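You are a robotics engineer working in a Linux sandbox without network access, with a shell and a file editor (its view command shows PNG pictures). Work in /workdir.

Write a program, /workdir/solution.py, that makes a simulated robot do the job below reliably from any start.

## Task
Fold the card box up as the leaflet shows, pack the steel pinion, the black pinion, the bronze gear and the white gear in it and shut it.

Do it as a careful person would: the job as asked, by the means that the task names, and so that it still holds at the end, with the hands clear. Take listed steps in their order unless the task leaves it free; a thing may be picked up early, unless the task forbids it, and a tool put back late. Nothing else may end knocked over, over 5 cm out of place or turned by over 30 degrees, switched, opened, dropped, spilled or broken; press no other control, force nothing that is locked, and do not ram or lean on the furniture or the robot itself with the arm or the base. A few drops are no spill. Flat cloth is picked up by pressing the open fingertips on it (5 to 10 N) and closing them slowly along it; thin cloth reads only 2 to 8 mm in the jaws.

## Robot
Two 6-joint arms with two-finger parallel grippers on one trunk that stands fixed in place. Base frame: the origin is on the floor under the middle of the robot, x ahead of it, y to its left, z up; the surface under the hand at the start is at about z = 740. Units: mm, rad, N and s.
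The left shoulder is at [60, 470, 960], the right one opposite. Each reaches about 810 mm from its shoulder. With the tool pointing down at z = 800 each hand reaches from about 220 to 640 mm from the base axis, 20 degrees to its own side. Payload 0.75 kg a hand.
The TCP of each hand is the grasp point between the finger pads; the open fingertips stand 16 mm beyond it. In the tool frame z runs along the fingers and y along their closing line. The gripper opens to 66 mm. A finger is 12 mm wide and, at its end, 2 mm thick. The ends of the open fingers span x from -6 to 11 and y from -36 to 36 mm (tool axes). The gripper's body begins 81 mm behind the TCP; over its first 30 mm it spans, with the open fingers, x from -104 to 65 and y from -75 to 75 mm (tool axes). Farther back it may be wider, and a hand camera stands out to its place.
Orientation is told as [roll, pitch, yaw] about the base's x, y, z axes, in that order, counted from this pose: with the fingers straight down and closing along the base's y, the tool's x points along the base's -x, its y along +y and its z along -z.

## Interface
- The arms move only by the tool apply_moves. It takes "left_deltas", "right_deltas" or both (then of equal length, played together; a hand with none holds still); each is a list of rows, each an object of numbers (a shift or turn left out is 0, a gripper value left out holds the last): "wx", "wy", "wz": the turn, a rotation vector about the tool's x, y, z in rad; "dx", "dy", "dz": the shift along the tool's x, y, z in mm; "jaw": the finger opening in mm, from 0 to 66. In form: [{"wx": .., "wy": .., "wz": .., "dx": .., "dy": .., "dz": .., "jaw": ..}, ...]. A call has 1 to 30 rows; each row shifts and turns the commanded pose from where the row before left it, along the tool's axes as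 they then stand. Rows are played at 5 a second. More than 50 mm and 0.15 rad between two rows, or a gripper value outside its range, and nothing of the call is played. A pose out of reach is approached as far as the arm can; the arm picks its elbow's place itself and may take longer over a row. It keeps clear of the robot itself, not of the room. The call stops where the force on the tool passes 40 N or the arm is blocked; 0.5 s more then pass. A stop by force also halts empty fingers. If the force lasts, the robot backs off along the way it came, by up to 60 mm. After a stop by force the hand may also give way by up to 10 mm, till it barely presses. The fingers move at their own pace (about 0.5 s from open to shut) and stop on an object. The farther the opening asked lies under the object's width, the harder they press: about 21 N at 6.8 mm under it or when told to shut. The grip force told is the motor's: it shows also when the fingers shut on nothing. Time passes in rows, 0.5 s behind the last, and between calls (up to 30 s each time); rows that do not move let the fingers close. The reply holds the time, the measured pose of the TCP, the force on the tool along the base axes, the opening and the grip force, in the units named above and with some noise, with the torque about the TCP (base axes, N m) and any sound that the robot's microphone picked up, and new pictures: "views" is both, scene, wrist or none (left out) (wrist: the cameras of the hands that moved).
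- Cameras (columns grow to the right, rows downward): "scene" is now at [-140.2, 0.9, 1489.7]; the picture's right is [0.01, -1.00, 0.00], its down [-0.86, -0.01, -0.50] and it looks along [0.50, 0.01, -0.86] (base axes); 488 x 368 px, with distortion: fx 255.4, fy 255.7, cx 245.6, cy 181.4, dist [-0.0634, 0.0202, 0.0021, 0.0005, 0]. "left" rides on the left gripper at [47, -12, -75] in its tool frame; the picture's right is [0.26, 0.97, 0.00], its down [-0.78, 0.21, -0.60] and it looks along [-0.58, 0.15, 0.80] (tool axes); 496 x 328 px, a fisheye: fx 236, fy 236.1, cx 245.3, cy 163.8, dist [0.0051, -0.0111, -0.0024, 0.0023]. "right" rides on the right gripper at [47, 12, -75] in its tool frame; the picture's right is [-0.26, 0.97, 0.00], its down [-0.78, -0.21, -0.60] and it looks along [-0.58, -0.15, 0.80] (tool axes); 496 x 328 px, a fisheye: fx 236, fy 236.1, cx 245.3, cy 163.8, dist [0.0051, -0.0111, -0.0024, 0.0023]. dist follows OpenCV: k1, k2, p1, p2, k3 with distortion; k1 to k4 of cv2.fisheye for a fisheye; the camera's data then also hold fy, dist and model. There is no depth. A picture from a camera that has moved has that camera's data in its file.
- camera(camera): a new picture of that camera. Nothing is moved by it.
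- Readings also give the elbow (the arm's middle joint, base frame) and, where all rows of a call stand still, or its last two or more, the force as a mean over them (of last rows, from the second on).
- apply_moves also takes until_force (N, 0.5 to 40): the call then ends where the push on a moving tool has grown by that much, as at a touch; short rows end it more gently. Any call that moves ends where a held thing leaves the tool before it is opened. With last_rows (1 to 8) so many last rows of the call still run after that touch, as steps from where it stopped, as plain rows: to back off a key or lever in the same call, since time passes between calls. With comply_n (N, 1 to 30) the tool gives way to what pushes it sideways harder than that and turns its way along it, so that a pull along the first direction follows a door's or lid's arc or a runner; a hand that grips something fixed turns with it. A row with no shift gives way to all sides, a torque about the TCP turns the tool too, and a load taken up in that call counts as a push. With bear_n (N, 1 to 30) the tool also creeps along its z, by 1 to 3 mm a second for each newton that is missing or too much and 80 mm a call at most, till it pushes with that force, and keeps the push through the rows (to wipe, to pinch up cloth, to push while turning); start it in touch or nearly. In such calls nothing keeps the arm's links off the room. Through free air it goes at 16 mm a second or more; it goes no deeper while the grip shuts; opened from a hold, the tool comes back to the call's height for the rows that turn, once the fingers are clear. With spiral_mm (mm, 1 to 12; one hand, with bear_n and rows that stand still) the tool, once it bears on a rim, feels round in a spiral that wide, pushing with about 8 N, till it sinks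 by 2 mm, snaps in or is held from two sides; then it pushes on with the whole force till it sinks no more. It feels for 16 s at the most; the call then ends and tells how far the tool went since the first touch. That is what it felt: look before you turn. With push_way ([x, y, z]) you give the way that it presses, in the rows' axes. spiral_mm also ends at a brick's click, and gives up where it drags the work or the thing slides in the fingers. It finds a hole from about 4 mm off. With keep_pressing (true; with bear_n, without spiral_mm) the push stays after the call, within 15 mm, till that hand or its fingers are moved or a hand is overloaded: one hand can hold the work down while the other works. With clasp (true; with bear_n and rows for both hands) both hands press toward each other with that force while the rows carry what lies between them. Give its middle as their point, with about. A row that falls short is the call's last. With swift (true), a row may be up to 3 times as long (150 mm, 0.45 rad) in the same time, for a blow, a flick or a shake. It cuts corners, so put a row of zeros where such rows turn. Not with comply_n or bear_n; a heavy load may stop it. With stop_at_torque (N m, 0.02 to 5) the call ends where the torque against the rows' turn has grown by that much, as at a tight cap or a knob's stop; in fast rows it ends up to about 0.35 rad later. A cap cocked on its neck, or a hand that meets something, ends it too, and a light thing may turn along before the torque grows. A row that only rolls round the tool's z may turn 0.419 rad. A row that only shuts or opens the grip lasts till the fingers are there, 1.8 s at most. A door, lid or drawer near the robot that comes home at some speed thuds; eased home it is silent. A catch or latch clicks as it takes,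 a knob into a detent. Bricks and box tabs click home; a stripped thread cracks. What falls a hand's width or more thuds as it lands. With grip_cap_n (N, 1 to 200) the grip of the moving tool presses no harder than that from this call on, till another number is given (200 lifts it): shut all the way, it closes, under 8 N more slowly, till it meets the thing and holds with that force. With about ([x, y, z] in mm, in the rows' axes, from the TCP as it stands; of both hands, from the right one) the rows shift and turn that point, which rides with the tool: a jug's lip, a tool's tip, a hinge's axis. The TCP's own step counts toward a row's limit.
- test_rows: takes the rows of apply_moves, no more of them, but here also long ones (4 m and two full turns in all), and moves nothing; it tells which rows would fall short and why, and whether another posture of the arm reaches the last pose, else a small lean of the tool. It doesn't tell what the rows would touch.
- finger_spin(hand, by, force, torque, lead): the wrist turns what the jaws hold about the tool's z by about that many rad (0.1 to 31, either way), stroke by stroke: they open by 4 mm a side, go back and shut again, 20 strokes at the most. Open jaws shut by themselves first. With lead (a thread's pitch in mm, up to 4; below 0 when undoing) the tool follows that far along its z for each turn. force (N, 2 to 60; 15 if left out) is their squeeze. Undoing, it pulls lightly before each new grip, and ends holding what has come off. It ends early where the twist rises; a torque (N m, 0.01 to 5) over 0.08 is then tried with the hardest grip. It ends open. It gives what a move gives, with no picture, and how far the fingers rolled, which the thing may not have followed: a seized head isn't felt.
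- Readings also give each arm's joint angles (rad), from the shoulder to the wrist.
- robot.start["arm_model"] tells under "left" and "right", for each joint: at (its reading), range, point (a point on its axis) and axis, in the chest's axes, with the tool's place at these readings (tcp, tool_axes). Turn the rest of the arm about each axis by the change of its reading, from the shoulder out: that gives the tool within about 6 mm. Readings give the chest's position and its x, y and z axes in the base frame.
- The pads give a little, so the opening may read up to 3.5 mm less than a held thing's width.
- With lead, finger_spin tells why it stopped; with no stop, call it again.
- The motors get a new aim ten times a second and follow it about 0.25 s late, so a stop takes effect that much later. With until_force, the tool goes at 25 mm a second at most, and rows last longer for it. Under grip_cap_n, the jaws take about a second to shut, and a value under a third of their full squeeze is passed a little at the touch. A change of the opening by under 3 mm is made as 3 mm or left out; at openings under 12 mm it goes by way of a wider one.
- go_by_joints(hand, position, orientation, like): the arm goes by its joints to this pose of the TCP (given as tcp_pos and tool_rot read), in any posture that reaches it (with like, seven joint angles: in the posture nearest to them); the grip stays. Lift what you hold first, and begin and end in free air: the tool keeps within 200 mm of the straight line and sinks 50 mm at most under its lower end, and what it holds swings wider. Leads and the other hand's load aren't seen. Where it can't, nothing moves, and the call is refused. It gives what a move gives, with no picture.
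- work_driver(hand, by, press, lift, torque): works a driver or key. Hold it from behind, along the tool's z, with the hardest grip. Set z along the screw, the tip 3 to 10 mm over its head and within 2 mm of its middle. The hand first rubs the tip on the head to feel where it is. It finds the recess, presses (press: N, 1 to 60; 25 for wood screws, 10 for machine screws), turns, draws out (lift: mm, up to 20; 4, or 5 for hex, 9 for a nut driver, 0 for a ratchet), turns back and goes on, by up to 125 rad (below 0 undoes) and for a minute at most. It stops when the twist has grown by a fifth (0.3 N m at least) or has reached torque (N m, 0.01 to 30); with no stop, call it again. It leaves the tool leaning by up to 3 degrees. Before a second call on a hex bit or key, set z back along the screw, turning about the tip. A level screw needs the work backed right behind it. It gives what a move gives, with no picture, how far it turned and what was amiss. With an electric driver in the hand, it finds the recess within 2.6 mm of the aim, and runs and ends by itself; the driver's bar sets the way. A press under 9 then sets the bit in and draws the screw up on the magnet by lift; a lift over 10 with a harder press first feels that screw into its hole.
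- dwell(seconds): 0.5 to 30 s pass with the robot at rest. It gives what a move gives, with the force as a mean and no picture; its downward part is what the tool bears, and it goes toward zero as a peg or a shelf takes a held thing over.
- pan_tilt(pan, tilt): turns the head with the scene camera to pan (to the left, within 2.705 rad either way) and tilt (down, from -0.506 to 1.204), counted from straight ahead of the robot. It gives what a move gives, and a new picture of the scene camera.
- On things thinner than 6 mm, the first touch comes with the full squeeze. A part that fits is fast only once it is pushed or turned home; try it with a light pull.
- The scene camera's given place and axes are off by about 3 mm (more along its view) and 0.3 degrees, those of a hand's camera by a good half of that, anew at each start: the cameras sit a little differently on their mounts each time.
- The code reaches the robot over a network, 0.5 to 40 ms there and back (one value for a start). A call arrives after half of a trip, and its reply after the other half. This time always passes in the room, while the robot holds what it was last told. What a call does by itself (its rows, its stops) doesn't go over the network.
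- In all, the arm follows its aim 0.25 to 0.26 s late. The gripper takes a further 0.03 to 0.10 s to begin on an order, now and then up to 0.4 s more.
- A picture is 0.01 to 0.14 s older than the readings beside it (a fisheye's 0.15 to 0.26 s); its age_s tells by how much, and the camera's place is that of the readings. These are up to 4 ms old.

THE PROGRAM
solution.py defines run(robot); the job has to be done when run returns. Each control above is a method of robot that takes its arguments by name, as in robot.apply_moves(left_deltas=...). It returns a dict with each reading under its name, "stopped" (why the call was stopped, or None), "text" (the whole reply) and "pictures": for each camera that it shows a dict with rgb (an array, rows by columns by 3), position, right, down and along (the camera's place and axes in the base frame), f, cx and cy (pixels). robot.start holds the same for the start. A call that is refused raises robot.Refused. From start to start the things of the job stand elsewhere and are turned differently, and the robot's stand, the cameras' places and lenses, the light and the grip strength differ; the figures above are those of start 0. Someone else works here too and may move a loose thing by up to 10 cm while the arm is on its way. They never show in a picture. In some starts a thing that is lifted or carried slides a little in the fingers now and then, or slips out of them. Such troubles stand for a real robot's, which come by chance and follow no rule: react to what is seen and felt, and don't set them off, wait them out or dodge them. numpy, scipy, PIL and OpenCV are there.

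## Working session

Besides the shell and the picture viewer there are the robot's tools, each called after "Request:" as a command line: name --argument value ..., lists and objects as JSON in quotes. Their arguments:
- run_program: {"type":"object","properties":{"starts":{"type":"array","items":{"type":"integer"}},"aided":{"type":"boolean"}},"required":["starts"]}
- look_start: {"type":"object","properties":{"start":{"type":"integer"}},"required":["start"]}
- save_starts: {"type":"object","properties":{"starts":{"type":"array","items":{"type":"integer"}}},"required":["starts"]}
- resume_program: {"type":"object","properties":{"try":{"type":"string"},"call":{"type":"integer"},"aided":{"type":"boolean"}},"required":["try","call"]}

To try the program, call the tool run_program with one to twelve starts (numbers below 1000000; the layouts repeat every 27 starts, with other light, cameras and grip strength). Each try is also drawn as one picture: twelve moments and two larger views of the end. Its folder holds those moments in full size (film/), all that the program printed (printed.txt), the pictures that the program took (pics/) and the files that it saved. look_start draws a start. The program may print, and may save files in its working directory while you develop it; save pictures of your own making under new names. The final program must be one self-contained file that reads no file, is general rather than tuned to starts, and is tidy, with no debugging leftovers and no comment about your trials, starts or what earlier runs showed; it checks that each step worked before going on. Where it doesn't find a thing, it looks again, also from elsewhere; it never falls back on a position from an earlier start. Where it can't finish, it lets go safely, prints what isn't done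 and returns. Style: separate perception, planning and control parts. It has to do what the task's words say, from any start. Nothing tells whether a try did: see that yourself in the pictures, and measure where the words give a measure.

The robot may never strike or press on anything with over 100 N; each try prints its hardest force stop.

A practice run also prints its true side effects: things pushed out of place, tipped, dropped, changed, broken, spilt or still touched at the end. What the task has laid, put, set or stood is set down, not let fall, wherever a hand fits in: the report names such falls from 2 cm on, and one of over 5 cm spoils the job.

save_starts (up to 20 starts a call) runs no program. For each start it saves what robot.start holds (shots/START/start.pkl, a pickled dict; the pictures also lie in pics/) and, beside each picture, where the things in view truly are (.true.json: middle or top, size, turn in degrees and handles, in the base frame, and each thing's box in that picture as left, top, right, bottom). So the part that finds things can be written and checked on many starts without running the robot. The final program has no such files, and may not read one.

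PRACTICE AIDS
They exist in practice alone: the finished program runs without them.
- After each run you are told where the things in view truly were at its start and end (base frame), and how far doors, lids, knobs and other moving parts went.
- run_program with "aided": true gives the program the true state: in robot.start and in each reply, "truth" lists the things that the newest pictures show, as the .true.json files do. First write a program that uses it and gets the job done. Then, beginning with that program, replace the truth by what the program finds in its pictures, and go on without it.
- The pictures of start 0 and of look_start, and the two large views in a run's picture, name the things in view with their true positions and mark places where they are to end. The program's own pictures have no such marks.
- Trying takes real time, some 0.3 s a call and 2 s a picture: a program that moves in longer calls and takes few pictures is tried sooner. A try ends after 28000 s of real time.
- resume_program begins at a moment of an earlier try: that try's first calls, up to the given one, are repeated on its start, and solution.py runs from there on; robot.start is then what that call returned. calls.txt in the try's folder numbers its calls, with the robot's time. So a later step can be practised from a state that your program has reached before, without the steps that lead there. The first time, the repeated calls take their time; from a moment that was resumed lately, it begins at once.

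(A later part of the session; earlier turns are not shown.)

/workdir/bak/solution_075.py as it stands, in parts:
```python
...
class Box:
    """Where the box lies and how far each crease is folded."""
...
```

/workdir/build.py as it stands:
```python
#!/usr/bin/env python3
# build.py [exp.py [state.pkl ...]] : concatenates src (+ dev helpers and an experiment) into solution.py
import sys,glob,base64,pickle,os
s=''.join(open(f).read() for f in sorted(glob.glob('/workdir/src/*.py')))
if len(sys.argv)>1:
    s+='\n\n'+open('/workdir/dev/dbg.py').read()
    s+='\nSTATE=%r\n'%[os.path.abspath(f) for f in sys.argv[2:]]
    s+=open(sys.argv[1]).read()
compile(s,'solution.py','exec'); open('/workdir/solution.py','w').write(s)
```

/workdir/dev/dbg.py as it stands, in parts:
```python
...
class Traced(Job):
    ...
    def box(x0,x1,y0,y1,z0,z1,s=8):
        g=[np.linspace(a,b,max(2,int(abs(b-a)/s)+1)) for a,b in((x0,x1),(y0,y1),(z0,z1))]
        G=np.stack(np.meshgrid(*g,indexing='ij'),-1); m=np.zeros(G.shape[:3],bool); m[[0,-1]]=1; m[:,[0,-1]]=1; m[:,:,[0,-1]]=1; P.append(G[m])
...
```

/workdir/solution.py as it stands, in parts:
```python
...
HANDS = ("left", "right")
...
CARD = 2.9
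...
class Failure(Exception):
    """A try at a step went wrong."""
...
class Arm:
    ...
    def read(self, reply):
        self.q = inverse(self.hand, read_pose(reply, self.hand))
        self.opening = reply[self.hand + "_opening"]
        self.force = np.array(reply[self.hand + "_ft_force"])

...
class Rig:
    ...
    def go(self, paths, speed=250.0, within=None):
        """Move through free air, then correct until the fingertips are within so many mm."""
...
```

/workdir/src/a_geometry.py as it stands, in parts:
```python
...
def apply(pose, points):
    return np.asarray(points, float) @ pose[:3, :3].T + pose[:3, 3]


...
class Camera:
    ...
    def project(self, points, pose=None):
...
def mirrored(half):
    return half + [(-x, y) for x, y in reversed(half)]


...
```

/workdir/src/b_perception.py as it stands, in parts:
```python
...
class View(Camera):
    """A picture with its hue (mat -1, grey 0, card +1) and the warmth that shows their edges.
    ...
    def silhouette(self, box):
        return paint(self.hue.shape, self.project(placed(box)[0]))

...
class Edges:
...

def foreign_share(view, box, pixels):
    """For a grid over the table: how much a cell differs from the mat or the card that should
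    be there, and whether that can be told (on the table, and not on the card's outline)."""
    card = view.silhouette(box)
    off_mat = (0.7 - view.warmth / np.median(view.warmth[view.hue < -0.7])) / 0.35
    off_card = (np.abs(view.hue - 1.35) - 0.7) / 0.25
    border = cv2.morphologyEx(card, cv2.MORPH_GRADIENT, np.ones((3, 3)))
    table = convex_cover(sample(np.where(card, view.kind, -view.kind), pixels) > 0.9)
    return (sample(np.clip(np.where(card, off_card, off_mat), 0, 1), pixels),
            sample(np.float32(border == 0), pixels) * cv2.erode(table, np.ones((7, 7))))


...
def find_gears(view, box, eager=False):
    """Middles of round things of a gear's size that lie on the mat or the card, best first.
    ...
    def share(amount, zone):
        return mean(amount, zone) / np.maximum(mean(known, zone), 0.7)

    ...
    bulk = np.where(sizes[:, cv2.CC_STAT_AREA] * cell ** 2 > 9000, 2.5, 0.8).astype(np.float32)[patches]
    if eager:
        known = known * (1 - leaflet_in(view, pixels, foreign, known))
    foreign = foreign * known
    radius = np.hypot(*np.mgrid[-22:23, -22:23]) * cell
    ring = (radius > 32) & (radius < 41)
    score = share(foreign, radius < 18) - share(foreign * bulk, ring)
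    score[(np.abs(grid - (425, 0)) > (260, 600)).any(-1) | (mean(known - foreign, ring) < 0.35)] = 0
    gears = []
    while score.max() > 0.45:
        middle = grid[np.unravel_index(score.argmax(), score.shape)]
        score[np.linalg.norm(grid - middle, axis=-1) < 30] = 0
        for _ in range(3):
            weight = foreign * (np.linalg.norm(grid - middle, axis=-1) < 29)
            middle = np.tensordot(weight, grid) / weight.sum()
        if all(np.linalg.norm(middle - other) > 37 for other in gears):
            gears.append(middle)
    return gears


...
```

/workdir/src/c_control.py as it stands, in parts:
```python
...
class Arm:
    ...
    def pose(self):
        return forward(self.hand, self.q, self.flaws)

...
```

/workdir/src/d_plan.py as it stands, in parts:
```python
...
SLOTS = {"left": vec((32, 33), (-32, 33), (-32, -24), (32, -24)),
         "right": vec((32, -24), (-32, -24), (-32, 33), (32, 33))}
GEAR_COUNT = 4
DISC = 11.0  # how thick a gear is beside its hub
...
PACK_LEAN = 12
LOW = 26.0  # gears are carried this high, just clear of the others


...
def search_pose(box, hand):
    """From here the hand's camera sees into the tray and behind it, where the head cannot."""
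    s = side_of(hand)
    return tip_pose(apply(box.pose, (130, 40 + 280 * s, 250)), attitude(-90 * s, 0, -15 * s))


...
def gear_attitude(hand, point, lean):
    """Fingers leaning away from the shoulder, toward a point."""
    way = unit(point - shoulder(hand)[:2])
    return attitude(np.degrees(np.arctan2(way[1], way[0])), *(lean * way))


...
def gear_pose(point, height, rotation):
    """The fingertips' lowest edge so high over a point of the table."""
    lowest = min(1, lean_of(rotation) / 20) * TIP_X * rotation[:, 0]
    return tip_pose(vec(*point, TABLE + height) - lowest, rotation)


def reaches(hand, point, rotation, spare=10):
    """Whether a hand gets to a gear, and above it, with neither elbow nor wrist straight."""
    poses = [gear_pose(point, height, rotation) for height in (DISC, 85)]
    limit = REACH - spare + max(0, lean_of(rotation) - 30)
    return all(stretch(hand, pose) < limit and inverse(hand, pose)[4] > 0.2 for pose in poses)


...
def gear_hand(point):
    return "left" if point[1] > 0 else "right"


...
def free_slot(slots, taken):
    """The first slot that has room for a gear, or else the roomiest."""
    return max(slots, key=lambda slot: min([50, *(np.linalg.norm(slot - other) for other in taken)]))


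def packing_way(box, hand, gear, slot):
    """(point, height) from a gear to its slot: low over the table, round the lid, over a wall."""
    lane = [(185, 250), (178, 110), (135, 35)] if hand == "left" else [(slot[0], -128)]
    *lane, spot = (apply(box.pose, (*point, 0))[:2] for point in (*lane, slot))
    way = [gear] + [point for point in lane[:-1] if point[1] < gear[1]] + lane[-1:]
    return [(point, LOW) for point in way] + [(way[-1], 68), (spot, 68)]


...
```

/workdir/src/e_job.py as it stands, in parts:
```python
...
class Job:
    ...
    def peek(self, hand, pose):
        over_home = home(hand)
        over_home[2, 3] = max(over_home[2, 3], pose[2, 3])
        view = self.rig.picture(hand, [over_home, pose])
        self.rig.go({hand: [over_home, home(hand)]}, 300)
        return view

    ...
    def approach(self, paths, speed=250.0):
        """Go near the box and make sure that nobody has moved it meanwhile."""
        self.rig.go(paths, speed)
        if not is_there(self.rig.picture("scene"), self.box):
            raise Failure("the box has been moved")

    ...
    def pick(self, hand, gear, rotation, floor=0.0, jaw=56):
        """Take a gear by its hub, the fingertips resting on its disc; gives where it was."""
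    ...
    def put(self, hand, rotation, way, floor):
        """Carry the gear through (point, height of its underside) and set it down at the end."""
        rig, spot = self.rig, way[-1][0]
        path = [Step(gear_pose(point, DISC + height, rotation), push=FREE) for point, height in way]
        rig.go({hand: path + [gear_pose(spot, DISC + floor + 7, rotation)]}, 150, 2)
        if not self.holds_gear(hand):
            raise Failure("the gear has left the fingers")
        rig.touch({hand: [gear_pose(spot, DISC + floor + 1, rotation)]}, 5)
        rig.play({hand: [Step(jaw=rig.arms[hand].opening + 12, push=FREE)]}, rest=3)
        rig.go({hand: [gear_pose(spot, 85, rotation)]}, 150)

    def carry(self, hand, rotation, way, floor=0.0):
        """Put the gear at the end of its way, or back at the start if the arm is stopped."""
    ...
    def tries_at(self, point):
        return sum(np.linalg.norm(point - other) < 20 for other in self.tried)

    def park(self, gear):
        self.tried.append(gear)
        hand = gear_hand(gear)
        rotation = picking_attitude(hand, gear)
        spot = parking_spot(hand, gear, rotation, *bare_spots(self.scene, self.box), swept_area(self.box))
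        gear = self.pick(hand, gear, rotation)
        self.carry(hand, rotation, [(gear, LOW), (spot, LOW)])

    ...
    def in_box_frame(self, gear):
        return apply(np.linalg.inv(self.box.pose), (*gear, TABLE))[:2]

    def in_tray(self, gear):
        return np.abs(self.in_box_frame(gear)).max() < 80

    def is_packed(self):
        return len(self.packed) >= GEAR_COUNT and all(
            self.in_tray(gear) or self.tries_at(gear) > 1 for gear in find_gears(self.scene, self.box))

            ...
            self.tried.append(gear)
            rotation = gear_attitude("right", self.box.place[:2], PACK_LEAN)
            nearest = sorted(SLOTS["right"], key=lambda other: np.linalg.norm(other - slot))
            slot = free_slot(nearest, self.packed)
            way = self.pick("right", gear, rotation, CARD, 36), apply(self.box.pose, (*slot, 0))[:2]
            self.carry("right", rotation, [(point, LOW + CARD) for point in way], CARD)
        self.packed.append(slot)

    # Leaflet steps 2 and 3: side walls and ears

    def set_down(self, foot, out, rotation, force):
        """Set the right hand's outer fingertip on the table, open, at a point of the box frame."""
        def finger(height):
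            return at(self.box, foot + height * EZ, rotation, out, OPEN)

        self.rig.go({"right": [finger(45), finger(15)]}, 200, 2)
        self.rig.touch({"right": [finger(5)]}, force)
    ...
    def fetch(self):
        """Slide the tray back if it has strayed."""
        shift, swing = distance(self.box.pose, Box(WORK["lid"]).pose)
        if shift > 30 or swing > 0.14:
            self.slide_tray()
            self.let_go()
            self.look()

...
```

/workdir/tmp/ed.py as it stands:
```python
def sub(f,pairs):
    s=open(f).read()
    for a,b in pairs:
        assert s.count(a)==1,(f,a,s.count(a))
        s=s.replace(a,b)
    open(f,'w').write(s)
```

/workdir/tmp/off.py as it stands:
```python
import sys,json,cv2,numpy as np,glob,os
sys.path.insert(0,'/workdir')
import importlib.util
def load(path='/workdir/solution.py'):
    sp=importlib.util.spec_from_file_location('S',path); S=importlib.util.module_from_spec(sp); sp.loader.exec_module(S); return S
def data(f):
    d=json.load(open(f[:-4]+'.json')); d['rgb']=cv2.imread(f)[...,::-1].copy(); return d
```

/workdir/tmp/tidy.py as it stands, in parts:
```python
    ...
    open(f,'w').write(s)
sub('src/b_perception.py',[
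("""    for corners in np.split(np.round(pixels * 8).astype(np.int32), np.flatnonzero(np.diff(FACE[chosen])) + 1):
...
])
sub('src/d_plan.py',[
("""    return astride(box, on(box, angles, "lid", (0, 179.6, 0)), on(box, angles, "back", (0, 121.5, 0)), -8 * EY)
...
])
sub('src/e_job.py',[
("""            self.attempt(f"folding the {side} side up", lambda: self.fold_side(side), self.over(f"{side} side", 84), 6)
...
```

```bash
cd /workdir && python3 - <<'E'
import sys; sys.path.insert(0,'tmp')
from ed import sub
sub('src/b_perception.py',[('''    card = view.silhouette(box)
    off_mat = (0.7 - view.warmth / np.median(view.warmth[view.hue < -0.7])) / 0.35
    off_card = (np.abs(view.hue - 1.35) - 0.7) / 0.25
''','''    card, light = view.silhouette(box), view.colour.sum(-1)
    off_mat = (0.7 - view.warmth / np.median(view.warmth[view.hue < -0.7])) / 0.35
    off_card = (np.abs(view.hue - 1.35) - 0.7) / 0.25
    if (card * view.kind > 0).any():
        off_card = np.maximum(off_card, (0.62 - light / np.median(light[card * view.kind > 0])) / 0.12)
''')])
sub('src/d_plan.py',[('''LOW = 26.0  # gears are carried this high, just clear of the others
''','''LOW, HIGH = 26.0, 78.0  # gears are carried so high: just clear of the others, and over a wall
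'''),('[(way[-1], 68), (spot, 68)]','[(way[-1], HIGH), (spot, HIGH)]')])
E
./build.py && cat > tmp/o6.py <<'E'
from off import *
import pickle
from multiprocessing import Pool
N=load(); O=load('/workdir/bak/solution_075.py')
def views(S,d):
    out=[]
    for v in d['views']:
        dd=dict(right=v['pose'][:3,0],down=v['pose'][:3,1],along=v['pose'][:3,2],position=v['pose'][:3,3],f=v['focal'][0],fy=v['focal'][1],cx=v['centre'][0],cy=v['centre'][1],dist=v['dist'],model='fisheye' if v['fisheye'] else '',rgb=v['rgb'])
        out.append(S.View(dd,d['gains'][v['name']],v['name'],v['q']))
    return out
def one(f):
    d=pickle.load(open(f,'rb'))
    if d['place'] is None or len(d['gears'])<4 or 'lid' in d['doing']: return None
    res=[]
    for S in (O,N):
        v=views(S,d)[0]; b=S.Box(d['place'],{**d['before'][1],**d['true']}); G=S.find_gears(v,b); T=[p[:2] for p in d['gears'].values()]
        res+=[sum(min([99]+[np.linalg.norm(g-t) for g in G])>15 for t in T),sum(min(np.linalg.norm(g-t) for t in T)>15 for g in G)]
    return f,res
if __name__=='__main__':
    tot=np.zeros((2,5),int)
    for f,g,place,ang,gs in pickle.load(open('packrec.pkl','rb')):
        if '1002' in f: continue
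        for k,S in enumerate((O,N)):
            n=len(S.find_gears(S.View(data(f),g,'scene'),S.Box(place,ang))); tot[k,np.clip(n-2,0,4)]+=1
            if k and n!=4: print(f,n)
    print('count 2,3,4,5,6\n',tot)
    fs=sorted(glob.glob('/workdir/runs/069*/look_*.pkl')+glob.glob('/workdir/runs/07[0-4]*/look_*.pkl'))
    with Pool(2) as p: R=[r for r in p.map(one,fs) if r]
    print(len(R),'miss/false old, new',np.sum([r for _,r in R],0))
    for f,r in R:
        if r[2] or r[3]: print(f[14:],r,end='; ')
E
cd tmp && OMP_NUM_THREADS=1 timeout 560 python3 o6.py | sed 's/np.int64//g'
```

```text
/workdir/runs/070_start340/pics/645_scene.png 5
/workdir/runs/071_start1000/pics/524_scene.png 5
/workdir/runs/071_start1004/pics/544_scene.png 5
/workdir/runs/071_start1004/pics/560_scene.png 5
/workdir/runs/071_start1004/pics/577_scene.png 5
/workdir/runs/071_start1007/pics/605_scene.png 3
/workdir/runs/071_start1010/pics/536_scene.png 5
/workdir/runs/071_start1010/pics/545_scene.png 5
/workdir/runs/071_start1011/pics/522_scene.png 5
/workdir/runs/071_start1011/pics/538_scene.png 5
/workdir/runs/075_start1016/pics/589_scene.png 3
count 2,3,4,5,6
 [[  0   4 118   0   0]
 [  0   2 111   9   0]]
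569 miss/false old, new [ 28   0  19 251]
069_start335/look_178.pkl [(0), (0), (0), (1)]; 069_start335/look_189.pkl [(0), (0), (0), (1)]; 069_start335/look_200.pkl [(0), (0), (0), (1)]; 069_start335/look_245.pkl [(0), (0), (0), (1)]; 069_start335/look_256.pkl [(0), (0), (0), (1)]; 069_start335/look_294.pkl [(0), (0), (0), (1)]; 069_start335/look_305.pkl [(0), (0), (0), (1)]; 069_start335/look_340.pkl [(0), (0), (0), (1)]; 069_start335/look_382.pkl [(0), (0), (0), (2)]; 069_start335/look_397.pkl [(0), (0), (0), (2)]; 069_start335/look_423.pkl [(0), (0), (0), (1)]; 069_start336/look_187.pkl [(0), (0), (0), (1)]; 069_start336/look_198.pkl [(0), (0), (0), (1)]; 069_start336/look_238.pkl [(0), (0), (0), (1)]; 069_start336/look_249.pkl [(0), (0), (0), (1)]; 069_start336/look_285.pkl [(0), (0), (0), (1)]; 069_start336/look_296.pkl [(0), (0), (0), (1)]; 069_start336/look_333.pkl [(0), (0), (0), (1)]; 069_start336/look_377.pkl [(0), (0), (0), (2)]; 069_start336/look_400.pkl [(0), (0), (0), (1)]; 069_start336/look_421.pkl [(0), (0), (0), (1)]; 069_start337/look_176.pkl [(0), (0), (0), (1)]; 069_start337/look_227.pkl [(0), (0), (0), (1)]; 069_start337/look_238.pkl [(0), (0), (0), (1)]; 069_start337/look_274.pkl [(0), (0), (0), (1)]; 069_start337/look_285.pkl [(0), (0), (0), (1)]; 069_start337/look_322.pkl [(0), (0), (0), (1)]; 069_start337/look_364.pkl [(0), (0), (0), (3)]; 069_start338/look_212.pkl [(0), (0), (0), (1)]; 069_start338/look_254.pkl [(0), (0), (0), (1)]; 069_start338/look_303.pkl [(0), (0), (0), (1)]; 069_start338/look_392.pkl [(0), (0), (0), (1)]; 069_start338/look_415.pkl [(0), (0), (0), (1)]; 069_start338/look_456.pkl [(0), (0), (0), (1)]; 069_start338/look_475.pkl [(0), (0), (0), (1)]; 069_start339/look_175.pkl [(0), (0), (0), (1)]; 069_start339/look_227.pkl [(0),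 (0), (0), (1)]; 069_start339/look_238.pkl [(0), (0), (0), (1)]; 069_start339/look_275.pkl [(0), (0), (0), (1)]; 069_start339/look_286.pkl [(0), (0), (0), (1)]; 069_start339/look_323.pkl [(0), (0), (0), (1)]; 069_start339/look_367.pkl [(0), (0), (0), (3)]; 069_start339/look_393.pkl [(0), (0), (0), (1)]; 069_start339/look_416.pkl [(0), (0), (0), (1)]; 069_start340/look_178.pkl [(0), (0), (0), (1)]; 069_start340/look_242.pkl [(0), (0), (0), (1)]; 069_start340/look_277.pkl [(0), (0), (0), (1)]; 069_start340/look_324.pkl [(0), (0), (0), (1)]; 069_start340/look_367.pkl [(0), (0), (0), (3)]; 069_start340/look_382.pkl [(0), (0), (0), (1)]; 069_start340/look_407.pkl [(0), (0), (0), (2)]; 069_start341/look_179.pkl [(0), (0), (0), (1)]; 069_start341/look_239.pkl [(0), (0), (0), (1)]; 069_start341/look_287.pkl [(0), (0), (0), (1)]; 069_start341/look_322.pkl [(0), (0), (0), (1)]; 069_start341/look_365.pkl [(0), (0), (0), (2)]; 069_start341/look_380.pkl [(0), (0), (0), (2)]; 069_start341/look_406.pkl [(0), (0), (0), (1)]; 069_start341/look_432.pkl [(0), (0), (0), (1)]; 069_start342/look_184.pkl [(0), (0), (0), (1)]; 069_start342/look_195.pkl [(0), (0), (0), (1)]; 069_start342/look_238.pkl [(0), (0), (0), (1)]; 069_start342/look_249.pkl [(0), (0), (0), (1)]; 069_start342/look_284.pkl [(0), (0), (0), (1)]; 069_start342/look_295.pkl [(0), (0), (0), (1)]; 069_start342/look_331.pkl [(0), (0), (0), (1)]; 069_start342/look_371.pkl [(0), (0), (0), (3)]; 069_start342/look_394.pkl [(0), (0), (0), (1)]; 069_start343/look_168.pkl [(0), (0), (0), (1)]; 069_start343/look_289.pkl [(0), (0), (0), (1)]; 069_start343/look_325.pkl [(0), (0), (0), (1)]; 069_start343/look_365.pkl [(0), (0), (0), (2)]; 069_start343/look_431.pkl [(0), (0), (0), (1)]; 069_start344/look_176.pkl [(0), (0), (0), (1)]; 069_start344/look_187.pkl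 [(0), (0), (0), (2)]; 069_start344/look_231.pkl [(0), (0), (0), (2)]; 069_start344/look_242.pkl [(0), (0), (0), (1)]; 069_start344/look_279.pkl [(0), (0), (0), (1)]; 069_start344/look_290.pkl [(0), (0), (0), (1)]; 069_start344/look_326.pkl [(0), (0), (0), (1)]; 069_start344/look_365.pkl [(0), (0), (0), (2)]; 069_start344/look_389.pkl [(0), (0), (0), (1)]; 069_start345/look_178.pkl [(0), (0), (0), (1)]; 069_start345/look_231.pkl [(0), (0), (0), (1)]; 069_start345/look_242.pkl [(0), (0), (0), (1)]; 069_start345/look_277.pkl [(0), (0), (0), (1)]; 069_start345/look_288.pkl [(0), (0), (0), (1)]; 069_start345/look_325.pkl [(0), (0), (0), (1)]; 069_start345/look_368.pkl [(0), (0), (0), (3)]; 069_start345/look_391.pkl [(0), (0), (0), (1)]; 069_start345/look_453.pkl [(0), (0), (0), (1)]; 069_start345/look_473.pkl [(0), (0), (0), (1)]; 069_start63/look_182.pkl [(0), (0), (0), (1)]; 069_start63/look_193.pkl [(0), (0), (0), (1)]; 069_start63/look_204.pkl [(0), (0), (0), (1)]; 069_start63/look_245.pkl [(0), (0), (0), (1)]; 069_start63/look_292.pkl [(0), (0), (0), (1)]; 069_start63/look_303.pkl [(0), (0), (0), (1)]; 069_start63/look_383.pkl [(0), (0), (0), (3)]; 069_start63/look_398.pkl [(0), (0), (0), (2)]; 069_start63/look_418.pkl [(0), (0), (0), (2)]; 070_start340/look_175.pkl [(0), (0), (0), (1)]; 070_start340/look_249.pkl [(0), (0), (0), (1)]; 070_start340/look_345.pkl [(0), (0), (0), (1)]; 070_start340/look_389.pkl [(0), (0), (0), (2)]; 070_start340/look_404.pkl [(0), (0), (0), (2)]; 070_start340/look_429.pkl [(0), (0), (0), (1)]; 070_start340/look_451.pkl [(0), (0), (0), (1)]; 070_start340/look_474.pkl [(0), (0), (0), (1)]; 070_start340/look_498.pkl [(0), (0), (0), (1)]; 070_start340/look_521.pkl [(0), (0), (0), (1)]; 070_start340/look_538.pkl [(0), (0), (0), (1)]; 070_start340/look_558.pkl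 [(0), (0), (0), (1)]; 070_start340/look_573.pkl [(0), (0), (0), (1)]; 070_start341/look_182.pkl [(0), (0), (0), (1)]; 070_start341/look_243.pkl [(0), (0), (0), (1)]; 070_start341/look_297.pkl [(0), (0), (0), (1)]; 070_start341/look_338.pkl [(0), (0), (0), (1)]; 070_start341/look_380.pkl [(0), (0), (0), (2)]; 070_start341/look_395.pkl [(0), (0), (0), (2)]; 070_start341/look_419.pkl [(0), (0), (0), (1)]; 070_start341/look_441.pkl [(0), (0), (0), (2)]; 070_start345/look_182.pkl [(0), (0), (0), (1)]; 070_start345/look_233.pkl [(0), (0), (0), (1)]; 070_start345/look_244.pkl [(0), (0), (0), (1)]; 070_start345/look_285.pkl [(0), (0), (0), (1)]; 070_start345/look_296.pkl [(0), (0), (0), (1)]; 070_start345/look_339.pkl [(0), (0), (0), (1)]; 070_start345/look_380.pkl [(0), (0), (0), (3)]; 070_start345/look_395.pkl [(0), (0), (0), (2)]; 070_start345/look_418.pkl [(0), (0), (0), (1)]; 070_start345/look_534.pkl [(0), (0), (0), (1)]; 070_start346/look_176.pkl [(0), (0), (0), (1)]; 070_start346/look_229.pkl [(0), (0), (0), (1)]; 070_start346/look_240.pkl [(0), (0), (0), (1)]; 070_start346/look_283.pkl [(0), (0), (0), (1)]; 070_start346/look_294.pkl [(0), (0), (0), (1)]; 070_start346/look_337.pkl [(0), (0), (0), (1)]; 070_start346/look_382.pkl [(0), (0), (0), (3)]; 070_start346/look_397.pkl [(0), (0), (0), (2)]; 070_start346/look_421.pkl [(0), (0), (0), (1)]; 070_start346/look_441.pkl [(0), (0), (0), (1)]; 070_start346/look_466.pkl [(0), (0), (0), (1)]; 070_start346/look_488.pkl [(0), (0), (0), (1)]; 070_start346/look_511.pkl [(0), (0), (0), (1)]; 070_start346/look_529.pkl [(0), (0), (0), (1)]; 070_start346/look_543.pkl [(0), (0), (0), (1)]; 070_start346/look_558.pkl [(0), (0), (0), (1)]; 070_start346/look_577.pkl [(1), (0), (0), (1)]; 070_start347/look_180.pkl [(0), (0), (0), (1)]; 070_start347/look_191.pkl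 [(0), (0), (0), (1)]; 070_start347/look_231.pkl [(0), (0), (0), (1)]; 070_start347/look_242.pkl [(0), (0), (0), (1)]; 070_start347/look_295.pkl [(0), (0), (0), (1)]; 070_start347/look_337.pkl [(0), (0), (0), (1)]; 070_start347/look_382.pkl [(0), (0), (0), (3)]; 070_start347/look_397.pkl [(0), (0), (0), (2)]; 070_start347/look_421.pkl [(0), (0), (0), (1)]; 070_start348/look_182.pkl [(0), (0), (0), (1)]; 070_start348/look_193.pkl [(0), (0), (0), (1)]; 070_start348/look_237.pkl [(0), (0), (0), (2)]; 070_start348/look_248.pkl [(0), (0), (0), (2)]; 070_start348/look_291.pkl [(0), (0), (0), (1)]; 070_start348/look_302.pkl [(0), (0), (0), (1)]; 070_start348/look_346.pkl [(0), (0), (0), (1)]; 070_start348/look_388.pkl [(0), (0), (0), (3)]; 070_start348/look_403.pkl [(0), (0), (0), (2)]; 070_start348/look_429.pkl [(0), (0), (0), (1)]; 072_start1002/look_180.pkl [(0), (0), (0), (1)]; 072_start1002/look_308.pkl [(0), (0), (0), (1)]; 072_start1002/look_350.pkl [(0), (0), (0), (1)]; 072_start1002/look_391.pkl [(0), (0), (0), (2)]; 072_start1002/look_414.pkl [(0), (0), (0), (1)]; 072_start1002/look_435.pkl [(0), (0), (0), (1)]; 072_start1002/look_458.pkl [(0), (0), (0), (1)]; 072_start1002/look_481.pkl [(0), (0), (0), (1)]; 072_start1002/look_504.pkl [(0), (0), (0), (1)]; 072_start1002/look_517.pkl [(0), (0), (0), (1)]; 072_start1002/look_529.pkl [(0), (0), (0), (1)]; 072_start1002/look_543.pkl [(0), (0), (0), (1)]; 072_start1003/look_180.pkl [(0), (0), (0), (1)]; 072_start1003/look_253.pkl [(0), (0), (0), (1)]; 072_start1003/look_305.pkl [(0), (0), (0), (1)]; 072_start1003/look_350.pkl [(0), (0), (0), (1)]; 072_start1003/look_393.pkl [(0), (0), (0), (3)]; 072_start1003/look_415.pkl [(0), (0), (0), (1)]; 072_start1003/look_437.pkl [(0), (0), (0), (1)]; 072_start1003/look_463.pkl [(0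), (0), (0), (1)]; 072_start1005/look_334.pkl [(0), (0), (0), (1)]; 072_start1005/look_376.pkl [(0), (0), (0), (2)]; 072_start1005/look_418.pkl [(0), (0), (0), (1)]; 072_start1010/look_180.pkl [(0), (0), (0), (1)]; 072_start1010/look_243.pkl [(0), (0), (0), (1)]; 072_start1010/look_297.pkl [(0), (0), (0), (1)]; 072_start1010/look_338.pkl [(0), (0), (0), (1)]; 072_start1010/look_349.pkl [(0), (0), (0), (1)]; 072_start1010/look_392.pkl [(0), (0), (0), (4)]; 072_start1010/look_415.pkl [(0), (0), (0), (1)]; 072_start1010/look_439.pkl [(0), (0), (0), (2)]; 072_start1010/look_484.pkl [(0), (0), (0), (1)]; 073_start1002/look_050.pkl [(1), (0), (1), (0)]; 074_start1002/look_068.pkl [(1), (0), (1), (0)]; 074_start1002/look_085.pkl [(2), (0), (2), (0)]; 074_start1002/look_101.pkl [(2), (0), (2), (0)]; 074_start1002/look_116.pkl [(2), (0), (2), (0)]; 074_start1002/look_132.pkl [(1), (0), (1), (0)]; 074_start1005/look_087.pkl [(1), (0), (1), (0)]; 074_start1005/look_103.pkl [(1), (0), (1), (0)]; 074_start1005/look_118.pkl [(2), (0), (2), (0)]; 074_start1005/look_136.pkl [(1), (0), (1), (0)]; 074_start1010/look_066.pkl [(1), (0), (1), (0)]; 074_start1010/look_080.pkl [(2), (0), (2), (0)]; 074_start1010/look_096.pkl [(1), (0), (1), (0)]; 074_start1010/look_111.pkl [(1), (0), (1), (0)]; 
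```

```bash
cd /workdir && python3 - <<'E'
import sys; sys.path.insert(0,'tmp')
from ed import sub
sub('src/b_perception.py',[('''    card, light = view.silhouette(box), view.colour.sum(-1)
''','''    card = view.silhouette(box)
'''),('''    off_card = (np.abs(view.hue - 1.35) - 0.7) / 0.25
    if (card * view.kind > 0).any():
        off_card = np.maximum(off_card, (0.62 - light / np.median(light[card * view.kind > 0])) / 0.12)
''','''    off_card = np.maximum((np.abs(view.hue - 1.35) - 0.7) / 0.25, dark_on_floor(view, box))
'''),('''def foreign_share(view, box, pixels):''','''def dark_on_floor(view, box):
    """How dark each pixel of the box's floor is, where a black gear takes on the card's hue."""
    def square(half, height):
        corners = apply(box.pose, [(x, y, height) for x, y in mirrored([(half, half), (half, -half)])])
        return cv2.fillPoly(np.zeros(light.shape, np.uint8), [np.int32(view.project(corners))], 1) > 0

    light = view.colour.sum(-1)
    floor = square(70, 10) & square(76, 56)
    return floor * (0.62 - light / np.median(light[floor])) / 0.12 if floor.any() else 0.0


def foreign_share(view, box, pixels):'''),
('''    gears = []
    while score.max() > 0.45:
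        middle = grid[np.unravel_index(score.argmax(), score.shape)]
        score[np.linalg.norm(grid - middle, axis=-1) < 30] = 0
        for _ in range(3):
            weight = foreign * (np.linalg.norm(grid - middle, axis=-1) < 29)
            middle = np.tensordot(weight, grid) / weight.sum()
        if all(np.linalg.norm(middle - other) > 37 for other in gears):
            gears.append(middle)
    return gears
''','''    peaks = []
    while score.max() > 0.45:
        peaks.append(grid[np.unravel_index(score.argmax(), score.shape)])
        score[np.linalg.norm(grid - peaks[-1], axis=-1) < 30] = 0
    return centred(peaks, grid[foreign > 0], foreign[foreign > 0])


def centred(middles, cells, weights):
    """Each middle moved to that of the cells which are nearest to it; no gear keeps two."""
    for _ in range(5 if middles else 0):
        gap, nearest = cKDTree(middles).query(cells)
        shares = [weights * (nearest == k) * (gap < 29) for k in range(len(middles))]
        middles = []
        for middle in (share @ cells / share.sum() for share in shares if share.any()):
            if all(np.linalg.norm(middle - other) > 31 for other in middles):
                middles.append(middle)
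    return middles
''')])
sub('tmp/o6.py',[("if r[2] or r[3]: print(f[14:],r,end='; ')","if r[2]>r[0] or r[3]: print(f[14:],r,end='; ')"),("for f,r in R:","for f,r in [x for x in R if x[1][2]>x[1][0] or x[1][3]][:25]:"),
("    return f,res","    return f,[int(x) for x in res]+[round(float(max([0]+[e for e in (min(np.linalg.norm(g-t) for t in T) for g in G) if e<15])),1)]"),
("    print(len(R),","    print('err new',np.percentile([r[4] for _,r in R],(50,90,99,100)))\n    print(len(R),")])
E
./build.py && cd tmp && OMP_NUM_THREADS=1 timeout 560 python3 o6.py | sed 's/np.int64//g'
```

```text
/workdir/runs/071_start1010/pics/574_scene.png 5
/workdir/runs/071_start1010/pics/590_scene.png 5
/workdir/runs/075_start1015/pics/543_scene.png 5
/workdir/runs/075_start1020/pics/547_scene.png 5
/workdir/runs/075_start1020/pics/565_scene.png 5
/workdir/runs/075_start1020/pics/602_scene.png 5
/workdir/runs/075_start1020/pics/621_scene.png 5
count 2,3,4,5,6
 [[  0   4 118   0   0]
 [  0   0 115   7   0]]
err new [ 3.6   4.72  6.7  12.9 ]
569 miss/false old, new [  28.     0.    19.     6.  2065.2]
069_start343/look_485.pkl [0, 0, 0, 1, 2.0]; 069_start343/look_500.pkl [0, 0, 0, 1, 6.4]; 070_start345/look_524.pkl [0, 0, 0, 1, 3.8]; 070_start345/look_534.pkl [0, 0, 0, 1, 4.0]; 072_start1003/look_437.pkl [0, 0, 0, 1, 4.4]; 072_start1010/look_541.pkl [0, 0, 0, 1, 4.0]; 
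```

```bash
cd /workdir/tmp && cat > o7.py <<'E'
from off import *
import pickle
from o6 import views
S=load()
items=[]
for f,g,place,ang,gs in pickle.load(open('packrec.pkl','rb')):
    if any(k in f for k in ('1010/pics/574','1010/pics/590','1015/pics/543','1020/pics/547','1020/pics/621','1007/pics/605','1016/pics/589')): items.append((f[14:],S.View(data(f),g,'scene'),S.Box(place,ang)))
for f in '069_start343/look_485 069_start343/look_500 070_start345/look_524 072_start1003/look_437 072_start1010/look_541'.split():
    d=pickle.load(open('/workdir/runs/%s.pkl'%f,'rb')); items.append((f,views(S,d)[0],S.Box(d['place'],{**d['before'][1],**d['true']})))
ims=[]
for f,v,box in items:
    G=S.find_gears(v,box); print(f,[tuple(int(t) for t in S.apply(np.linalg.inv(box.pose),(*x,740))[:2]) for x in G])
    c=v.project(box.pose[:3,3]).astype(int)
    im=cv2.resize(v.rgb[c[1]-55:c[1]+35,c[0]-75:c[0]+50,::-1],None,fx=3,fy=3,interpolation=cv2.INTER_CUBIC)
    for x in G:
        p=(v.project((*x,747))-c+(75.5,55.5))*3; cv2.circle(im,tuple(p.astype(int).tolist()),3,(0,0,255),-1)
    cv2.putText(im,f,(3,14),0,0.45,(0,255,255),1); ims.append(im)
while len(ims)%4: ims.append(ims[0]*0)
cv2.imwrite('m1.png',np.vstack([np.hstack(ims[r*4:r*4+4]) for r in range(len(ims)//4)]))
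E
python3 o7.py
```

```text
071_start1007/pics/605_scene.png [(33, -19), (3, 38), (-35, -21), (39, 37)]
071_start1010/pics/574_scene.png [(36, -24), (194, 452), (121, -490), (34, 39), (61, 56)]
071_start1010/pics/590_scene.png [(36, -24), (-29, 36), (121, -490), (34, 39), (61, 57)]
075_start1015/pics/543_scene.png [(198, 444), (123, 429), (195, -465), (35, 35), (63, 58)]
075_start1016/pics/589_scene.png [(40, -24), (110, -498), (-7, 34), (35, 35)]
075_start1020/pics/547_scene.png [(121, 432), (196, -472), (197, 449), (125, -526), (68, 62)]
075_start1020/pics/621_scene.png [(36, -20), (36, 35), (-33, 36), (-35, -25), (62, 59)]
069_start343/look_485 [(199, 438), (188, -485), (104, -465), (32, 37), (60, 55)]
069_start343/look_500 [(199, 438), (189, -485), (33, 36), (25, -26), (63, 57)]
070_start345/look_524 [(191, 446), (203, -468), (121, -494), (35, 34), (64, 56)]
072_start1003/look_437 [(189, 447), (210, -471), (129, -496), (114, 469), (65, 61)]
072_start1010/look_541 [(209, 457), (202, -459), (118, -480), (35, 41), (62, 60)]
```

View /workdir/tmp/m1.png

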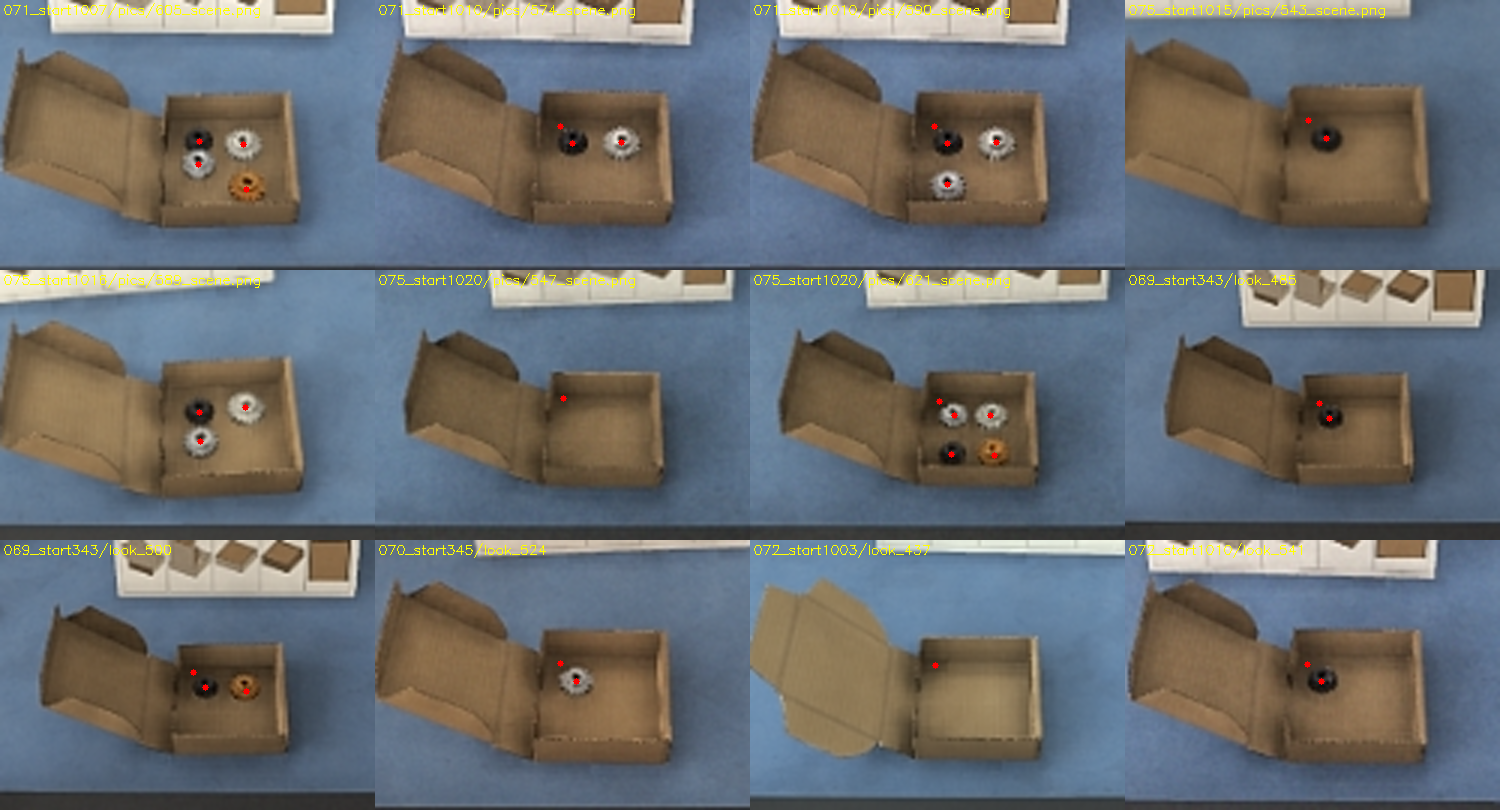

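```bash
cd /workdir && python3 - <<'E'
import sys; sys.path.insert(0,'tmp')
from ed import sub
sub('src/b_perception.py',[('''    """How dark each pixel of the box's floor is, where a black gear takes on the card's hue."""''',
'''    """How dark the box's floor is, short of its shaded corners. A black gear has the card's hue there."""'''),
('square(70, 10) & square(76, 56)','square(56, 10) & square(76, 56)'),('(0.62 - light','(0.6 - light')])
s=open('src/e_job.py').read()
a=s.index('    def is_packed(self):'); b=s.index('    # Leaflet steps 2 and 3')
s=s[:a]+'''    def take_stock(self, gears):
        """Note where the gears in the tray lie, unless some that were put there are out of sight.
        Gives those outside it, the least tried first."""
        inside = [self.in_box_frame(gear) for gear in gears if self.in_tray(gear)]
        if len(inside) >= len(self.packed) or len(gears) >= GEAR_COUNT:
            self.packed = inside
        return self.outside(gears)

    def outside(self, gears):
        return sorted((gear for gear in gears if not self.in_tray(gear)),
                      key=lambda gear: (self.tries_at(gear), abs(gear[1])))

    def is_packed(self):
        """All gears are in the tray, and anything else that looks like one has been tried."""
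        others = self.take_stock(find_gears(self.scene, self.box))
        return len(self.packed) >= GEAR_COUNT and all(self.tries_at(other) > 1 for other in others)

    def next_gear(self):
        """A gear outside the tray. If the head sees none worth a try, the hands look too."""
        gears = find_gears(self.scene, self.box)
        loose = self.take_stock(gears)
        if not loose or self.tries_at(loose[0]) > 1:
            for hand in HANDS:
                seen = find_gears(self.peek(hand, search_pose(self.box, hand)), self.box)
                gears += [gear for gear in seen if np.linalg.norm(self.in_box_frame(gear)) < 400
                          and all(np.linalg.norm(gear - other) > 30 for other in gears)]
            loose = self.outside(self.take_stock(gears) + find_gears(self.scene, self.box, eager=True))
        if not loose:
            raise Failure("no gear is in sight outside the box")
        return loose[0]

    def pack_one(self):
        self.fetch()
        gear = self.next_gear()
        for index, spot in enumerate(self.packed):
            if is_astray(spot) and self.tries_at(self.on_table(spot)) < 2:
                return self.reseat(index)
        hand = gear_hand(gear)
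        rotation = gear_attitude(hand, self.box.place[:2], PACK_LEAN)
        if not reaches(hand, gear, rotation, 0):
            return self.park(gear)
        self.tried.append(gear)
        slot = free_slot(SLOTS[hand], self.packed)
        gear = self.pick(hand, gear, rotation)
        self.carry(hand, rotation, packing_way(self.box, hand, gear, slot), CARD)
        self.packed.append(slot)

    def reseat(self, index):
        """Move a gear in the tray to the nearest slot, so that the others have room."""
        spot, others = self.packed[index], self.packed[:index] + self.packed[index + 1:]
        slot = free_slot(sorted(SLOTS["right"], key=lambda slot: np.linalg.norm(slot - spot)), others)
        rotation = gear_attitude("right", self.box.place[:2], PACK_LEAN)
        self.tried.append(self.on_table(spot))
        gear = self.pick("right", self.on_table(spot), rotation, CARD, 36)
        self.carry("right", rotation, [(gear, LOW + CARD), (self.on_table(slot), LOW + CARD)], CARD)
        self.packed[index] = slot

'''+s[b:]
open('src/e_job.py','w').write(s)
sub('src/e_job.py',[('''    def in_tray(self, gear):''','''    def on_table(self, spot):
        return apply(self.box.pose, (*spot, 0))[:2]

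    def in_tray(self, gear):'''),
('''for point, height in way]
        rig.go({hand: path + [gear_pose(spot, DISC + floor + 7, rotation)]}, 150, 2)
''','''for point, height in way]
        if way[-1][1] == HIGH:
            self.approach({hand: path[:-2]}, 150)
            path = path[-2:]
        rig.go({hand: path + [gear_pose(spot, DISC + floor + 7, rotation)]}, 150, 2)
''')])
sub('src/d_plan.py',[('''def packing_way(''','''def is_astray(spot):
    """Whether a gear in the tray lies between the slots, with room for the fingers round it."""
    return np.linalg.norm(SLOTS["right"] - spot, axis=1).min() > 18 and np.abs(spot - (0, 3)).max() < 43


def packing_way(''')])
E
./build.py && awk 'length>108' solution.py; cat dev/inject.py; cat dev/dry.py | head -70; cd tmp && OMP_NUM_THREADS=1 timeout 560 python3 o6.py | sed 's/np.int64//g'
```

```text
# spoil first tries on purpose, to exercise the retry branches
USED=set(); GROUP=[None]
def once(k):
    first=k not in USED; USED.add(k); return first
def tuck_flap_(job):
    first=once('tuck')
    if first and GROUP[0] in (0,2): raise Failure('INJECTED before tuck')
    Job.tuck_flap(job)
    if first and GROUP[0]==1: raise Failure('INJECTED after tuck')
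Traced.tuck_flap=tuck_flap_
play0=Rig.play
def play_(rig,paths,*a,**k):
    if GROUP[0]==2 and k.get('together') and sys._getframe(1).f_code.co_name=='roll_front' and once('roll'): raise Failure('INJECTED before pull')
    return play0(rig,paths,*a,**k)
Rig.play=play_
def script(job):
    GROUP[0]=2
    print('group',GROUP[0]); job.spy.log('group',GROUP[0])
    if STATE: job.look(); job.fold(); job.pack(); job.close()
    else: job.do()
def GROUP_ONE(job): return int(abs(job.rig.reply['left_tcp_pos'][1]*10))%2
# offline kinematic dry run: python3 dev/dry.py [filter] [x y yaw]
import sys,glob,pickle,functools
exec(''.join(open(f).read() for f in sorted(glob.glob('/workdir/src/*.py')))); exec(open('/workdir/dev/dbg.py').read())
DRY=True; STATE=None; hand_cloud=functools.lru_cache(None)(hand_cloud)
ONLY=sys.argv[1] if len(sys.argv)>1 else ''
def arm_cloud(h,q,jaw):
    T=forward(h,q); C=hand_cloud(round(jaw/4)*4); P=apply(T,C); w=T[:3,3]-200*T[:3,2]
    r=turn(EZ*-side_of(h)*q[0])@turn(EY*q[1]); e=shoulder(h)+r@vec(59.5,0,300)
    u=unit(e-w); a=unit(np.cross(u,EZ)); b=np.cross(u,a); s=np.arange(0,300,15)[:,None,None]; t=(np.arange(8)*np.pi/4)[None,:,None]
    F=(w+u*s+32*(a*np.cos(t)+b*np.sin(t))).reshape(-1,3)
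    return np.vstack([P,F]),np.r_[C[:,2],np.full(len(F),-300)]
def panel_gap(box,P):
    out={}; Fr=box.panel_frames()
    for n,(_,_,_,o) in PANELS.items():
        L=apply(np.linalg.inv(box.pose@Fr[n]),P); o=np.array(o); lo,hi=np.r_[o.min(0),0],np.r_[o.max(0),CARD]
        out[n]=np.linalg.norm(np.maximum(0,np.maximum(lo-L,L-hi)),axis=1)
    return out
class DryRig(Rig):
    def __init__(s):
        super().__init__(type('R',(),dict(start=pickle.load(open('/workdir/shots/0/start.pkl','rb')),n=0))()); s.time=0; s.calls=0
        for a in s.arms.values():
            def aim_for(q,push,a=a,f=a.aim_for):
                r=f(q,push); a.q=q.copy(); a.trace=getattr(a,'trace',[])+[q.copy()]; return r
            a.aim_for=aim_for
    def _send(s,rows):
        n=max(len(getattr(s.arms[h],'trace',[])) for h in rows); m=len(next(iter(rows.values()))); s.time+=m/5+0.6; s.calls+=1
        log=[{h:((a.trace[k],rows[h][min(m-1,k*m//n)]['jaw']) if h in rows else (a.q,a.jaw)) for h,a in s.arms.items()} for k in range(n)]
        for h in rows:
            if not all(0<=r['jaw']<=66 for r in rows[h]) or len(rows[h])>30: print('BAD ROWS',len(rows[h]),max(r['jaw'] for r in rows[h]))
        for a in s.arms.values(): a.trace=[]; a.opening=max(a.jaw,20 if s.gear else 0)
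        s.reply=dict(stopped=None,text='')
        f=sys._getframe(1); o=[]
        while f:
            if isinstance(f.f_locals.get('self'),Job) and f.f_code.co_name not in('attempt','do','fold','<lambda>'): o.append('%s:%d'%(f.f_code.co_name,f.f_lineno))
            f=f.f_back
        if o and o[0].startswith(('twist','slide_tray')):
            for h in rows: s.arms[h].opening=max(s.arms[h].opening,3.5)
        if ONLY not in s.job.doing: return
        box=s.job.shown or s.job.box
        hh=pl=tb=999; reach=0; near={}; q4=[9,0]; roll=0; leaf=0
        for row in log:
            C={h:arm_cloud(h,*row[h]) for h in HANDS}
            hh=min(hh,cKDTree(C['left'][0]).query(C['right'][0],distance_upper_bound=60)[0].min())
            for h in rows:
                P,z=C[h]
                pl=min(pl,np.maximum(P[:,0]-165,P[:,2]-845).min()); tb=min(tb,P[z<-30,2].min()-740); q=row[h][0]
                T=forward(h,q); reach=max(reach,stretch(h,T)); q4=[min(q4[0],q[4]),max(q4[1],q[4])]; roll=max(roll,abs(q[3]),abs(q[5])); leaf=max(leaf,P[:,0].max())
                for n,d in panel_gap(box,P).items():
                    for part,m in (('t',z>-20),('B',z<=-20)):
                        if d[m].min()<(4 if part=='t' else 10): k=h[0]+part+':'+SHORT.get(n,n); near[k]=min(near.get(k,99),d[m].min())
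        bad=[t for t,c in (('hands %.0f'%hh,hh<25),('plate %.0f'%pl,pl<15),('table %.0f'%tb,tb<12),('reach %.0f'%reach,reach>585),('q4 %.2f-%.2f'%tuple(q4),q4[0]<.4 or q4[1]>2.1),('roll %.2f'%roll,roll>2.8),('xmax %.0f'%leaf,leaf>620)) if c]
        if bad or near: print('  ','<'.join(o[:2]),' '.join(bad),'|',' '.join('%s=%.0f'%kv for kv in near.items()))
    gear=False
    def wait(s,t,**k): s.time+=t
    def anchor(s,h): pass
    def turn_head(s,*a): pass
    def picture(s,n,path=None):
        if path: s.play({n:path},300,rest=3)
class DryJob(Job):
    def __init__(s): 
        Job.__init__(s,type('R',(),dict(start=pickle.load(open('/workdir/shots/0/start.pkl','rb'))))()); s.spy=type('S',(),dict(log=lambda *a:0))(); s.rig=DryRig(); s.rig.job=s; s.shown=None
    def attempt(s,name,action,done,*a):
        outer=s.doing; s.doing=name; s.unsure={}; print(name,'t %.0f calls %d'%(s.rig.time,s.rig.calls))
        try: action()
        except Failure as e: print('FAILURE',e)
        s.shown=s.box.folded(s.unsure); s.let_go(); s.look(s.unsure); s.shown=None; s.doing=outer
    def look(s,unsure=None):
        s.box=s.box.folded(unsure or {})
        if any('side' in n or 'ear' in n for n in unsure or {}): s.inspect((0,70*(1 if s.box.place[1]>0 else -1),0))
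        elif max((unsure or {}).get('front',0),(unsure or {}).get('lid',0))>80: s.inspect((60,-80,50),25)
count 2,3,4,5,6
 [[  0   4 118   0   0]
 [  0   0 122   0   0]]
err new [ 3.6  4.9  6.7 12.9]
569 miss/false old, new [  28.     0.    19.     0.  2075.2]
```

```bash
cd /workdir && cat dev/inject2.py; sed -n 70,110p dev/dry.py; cat tmp/r7.py; ls runs/072_start1002/*.py; grep -n "GROUP\|INJECT" runs/072_start1002/solution.py | head -20
```

```text
# let gears go at points of their packing way, as slips would
MOST=9
DROPS={'left':[('lane',1),('lane',2),('tray',0)],'right':[('lane',1)]}
def put_(job,hand,rotation,way,floor):
    if 'packing' in job.doing and len(way)>3 and DROPS[hand]:
        kind,k=DROPS[hand].pop(0); rig=job.rig; rng=np.random.default_rng(int(abs(job.box.place[0])*1000))
        if kind=='tray': part=way+[(way[-1][0]+rng.uniform(-14,14,2),14)]
        else:
            low=[w for w in way if w[1]==LOW]; a,b=(low[-3],low[-2]) if hand=='left' and k==1 and len(low)>2 else (low[-2],low[-1]); i=[id(w) for w in way].index(id(a))
            part=way[:i+1]+[(a[0]+(b[0]-a[0])*rng.uniform(0.3,1.0)+rng.uniform(-8,8,2),12)]
        rig.go({hand:[Step(gear_pose(p,DISC+h,rotation),push=FREE) for p,h in part]},150)
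        rig.play({hand:[Step(jaw=rig.arms[hand].opening+10)]},rest=2); job.spy.log('INJECTED drop',kind,part[-1][0])
        raise Failure('INJECTED drop')
    return Job.put(job,hand,rotation,way,floor)
Traced.put=put_
        elif max((unsure or {}).get('front',0),(unsure or {}).get('lid',0))>80: s.inspect((60,-80,50),25)
    def clear_gears(s): pass
    def approach(s,p,v=250): s.rig.go(p,v)
if __name__=='__main__':
    J=DryJob(); J.box=Box((float(sys.argv[2]),float(sys.argv[3]),np.radians(float(sys.argv[4]))) if len(sys.argv)>2 else (381,28,0))
    J.doing='survey'; J.rig.go({h:[home(h)] for h in HANDS})
    for h in HANDS:
        for p in survey_poses(h,J.box): J.rig.go({h:[p]},300)
        J.rig.go({h:[home(h)]},300)
    J.fold()
    for g in ((540,400),(500,-420),(540,330),(550,-330)):
        g=vec(*g); find_gears=lambda v,b,eager=False:[g]; J.next_gear=lambda:g; J.rig.gear=True; J.packed=getattr(J,'packed',[])
        J.attempt("packing",J.pack_one,None)
    J.rig.gear=False; J.close(); print('t %.0f calls %d'%(J.rig.time,J.rig.calls))
__name__='x'; import sys; sys.argv=['x','']
exec(open('/workdir/dev/dry.py').read()); exec(open('/workdir/dev/inject2.py').read()); DryJob.put=put_
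J=DryJob(); ang={n:90 for n in PANELS if n!='floor'}; ang.update({'back':36,'lid':7,'flap':61}); J.box=Box(WORK['lid'],ang); J.spy.log=print
J.doing='home'; J.rig.go({h:[home(h)] for h in HANDS})
bare_spots=lambda v,b:(np.array([[560,460.],[560,-460.],[500,460.]]),np.array([70,70,70.]))
for g in ((560,460),(540,190),(495,49),(500,500),(560,-460),(392,-114)):
    g=vec(*g); find_gears=lambda v,b,eager=False:[g]; J.rig.gear=True; J.packed=[]
    J.attempt("packing %s"%g,J.pack_one,None)
find_gears=lambda v,b,eager=False:[]; J.attempt("packing none",J.pack_one,None); J.packed=[vec(0,0)]*4; print(J.is_packed())
runs/072_start1002/solution.py
1900:        rig.play({hand:[Step(jaw=rig.arms[hand].opening+10)]},rest=2); job.spy.log('INJECTED drop',kind,part[-1][0])
1901:        raise Failure('INJECTED drop')
```

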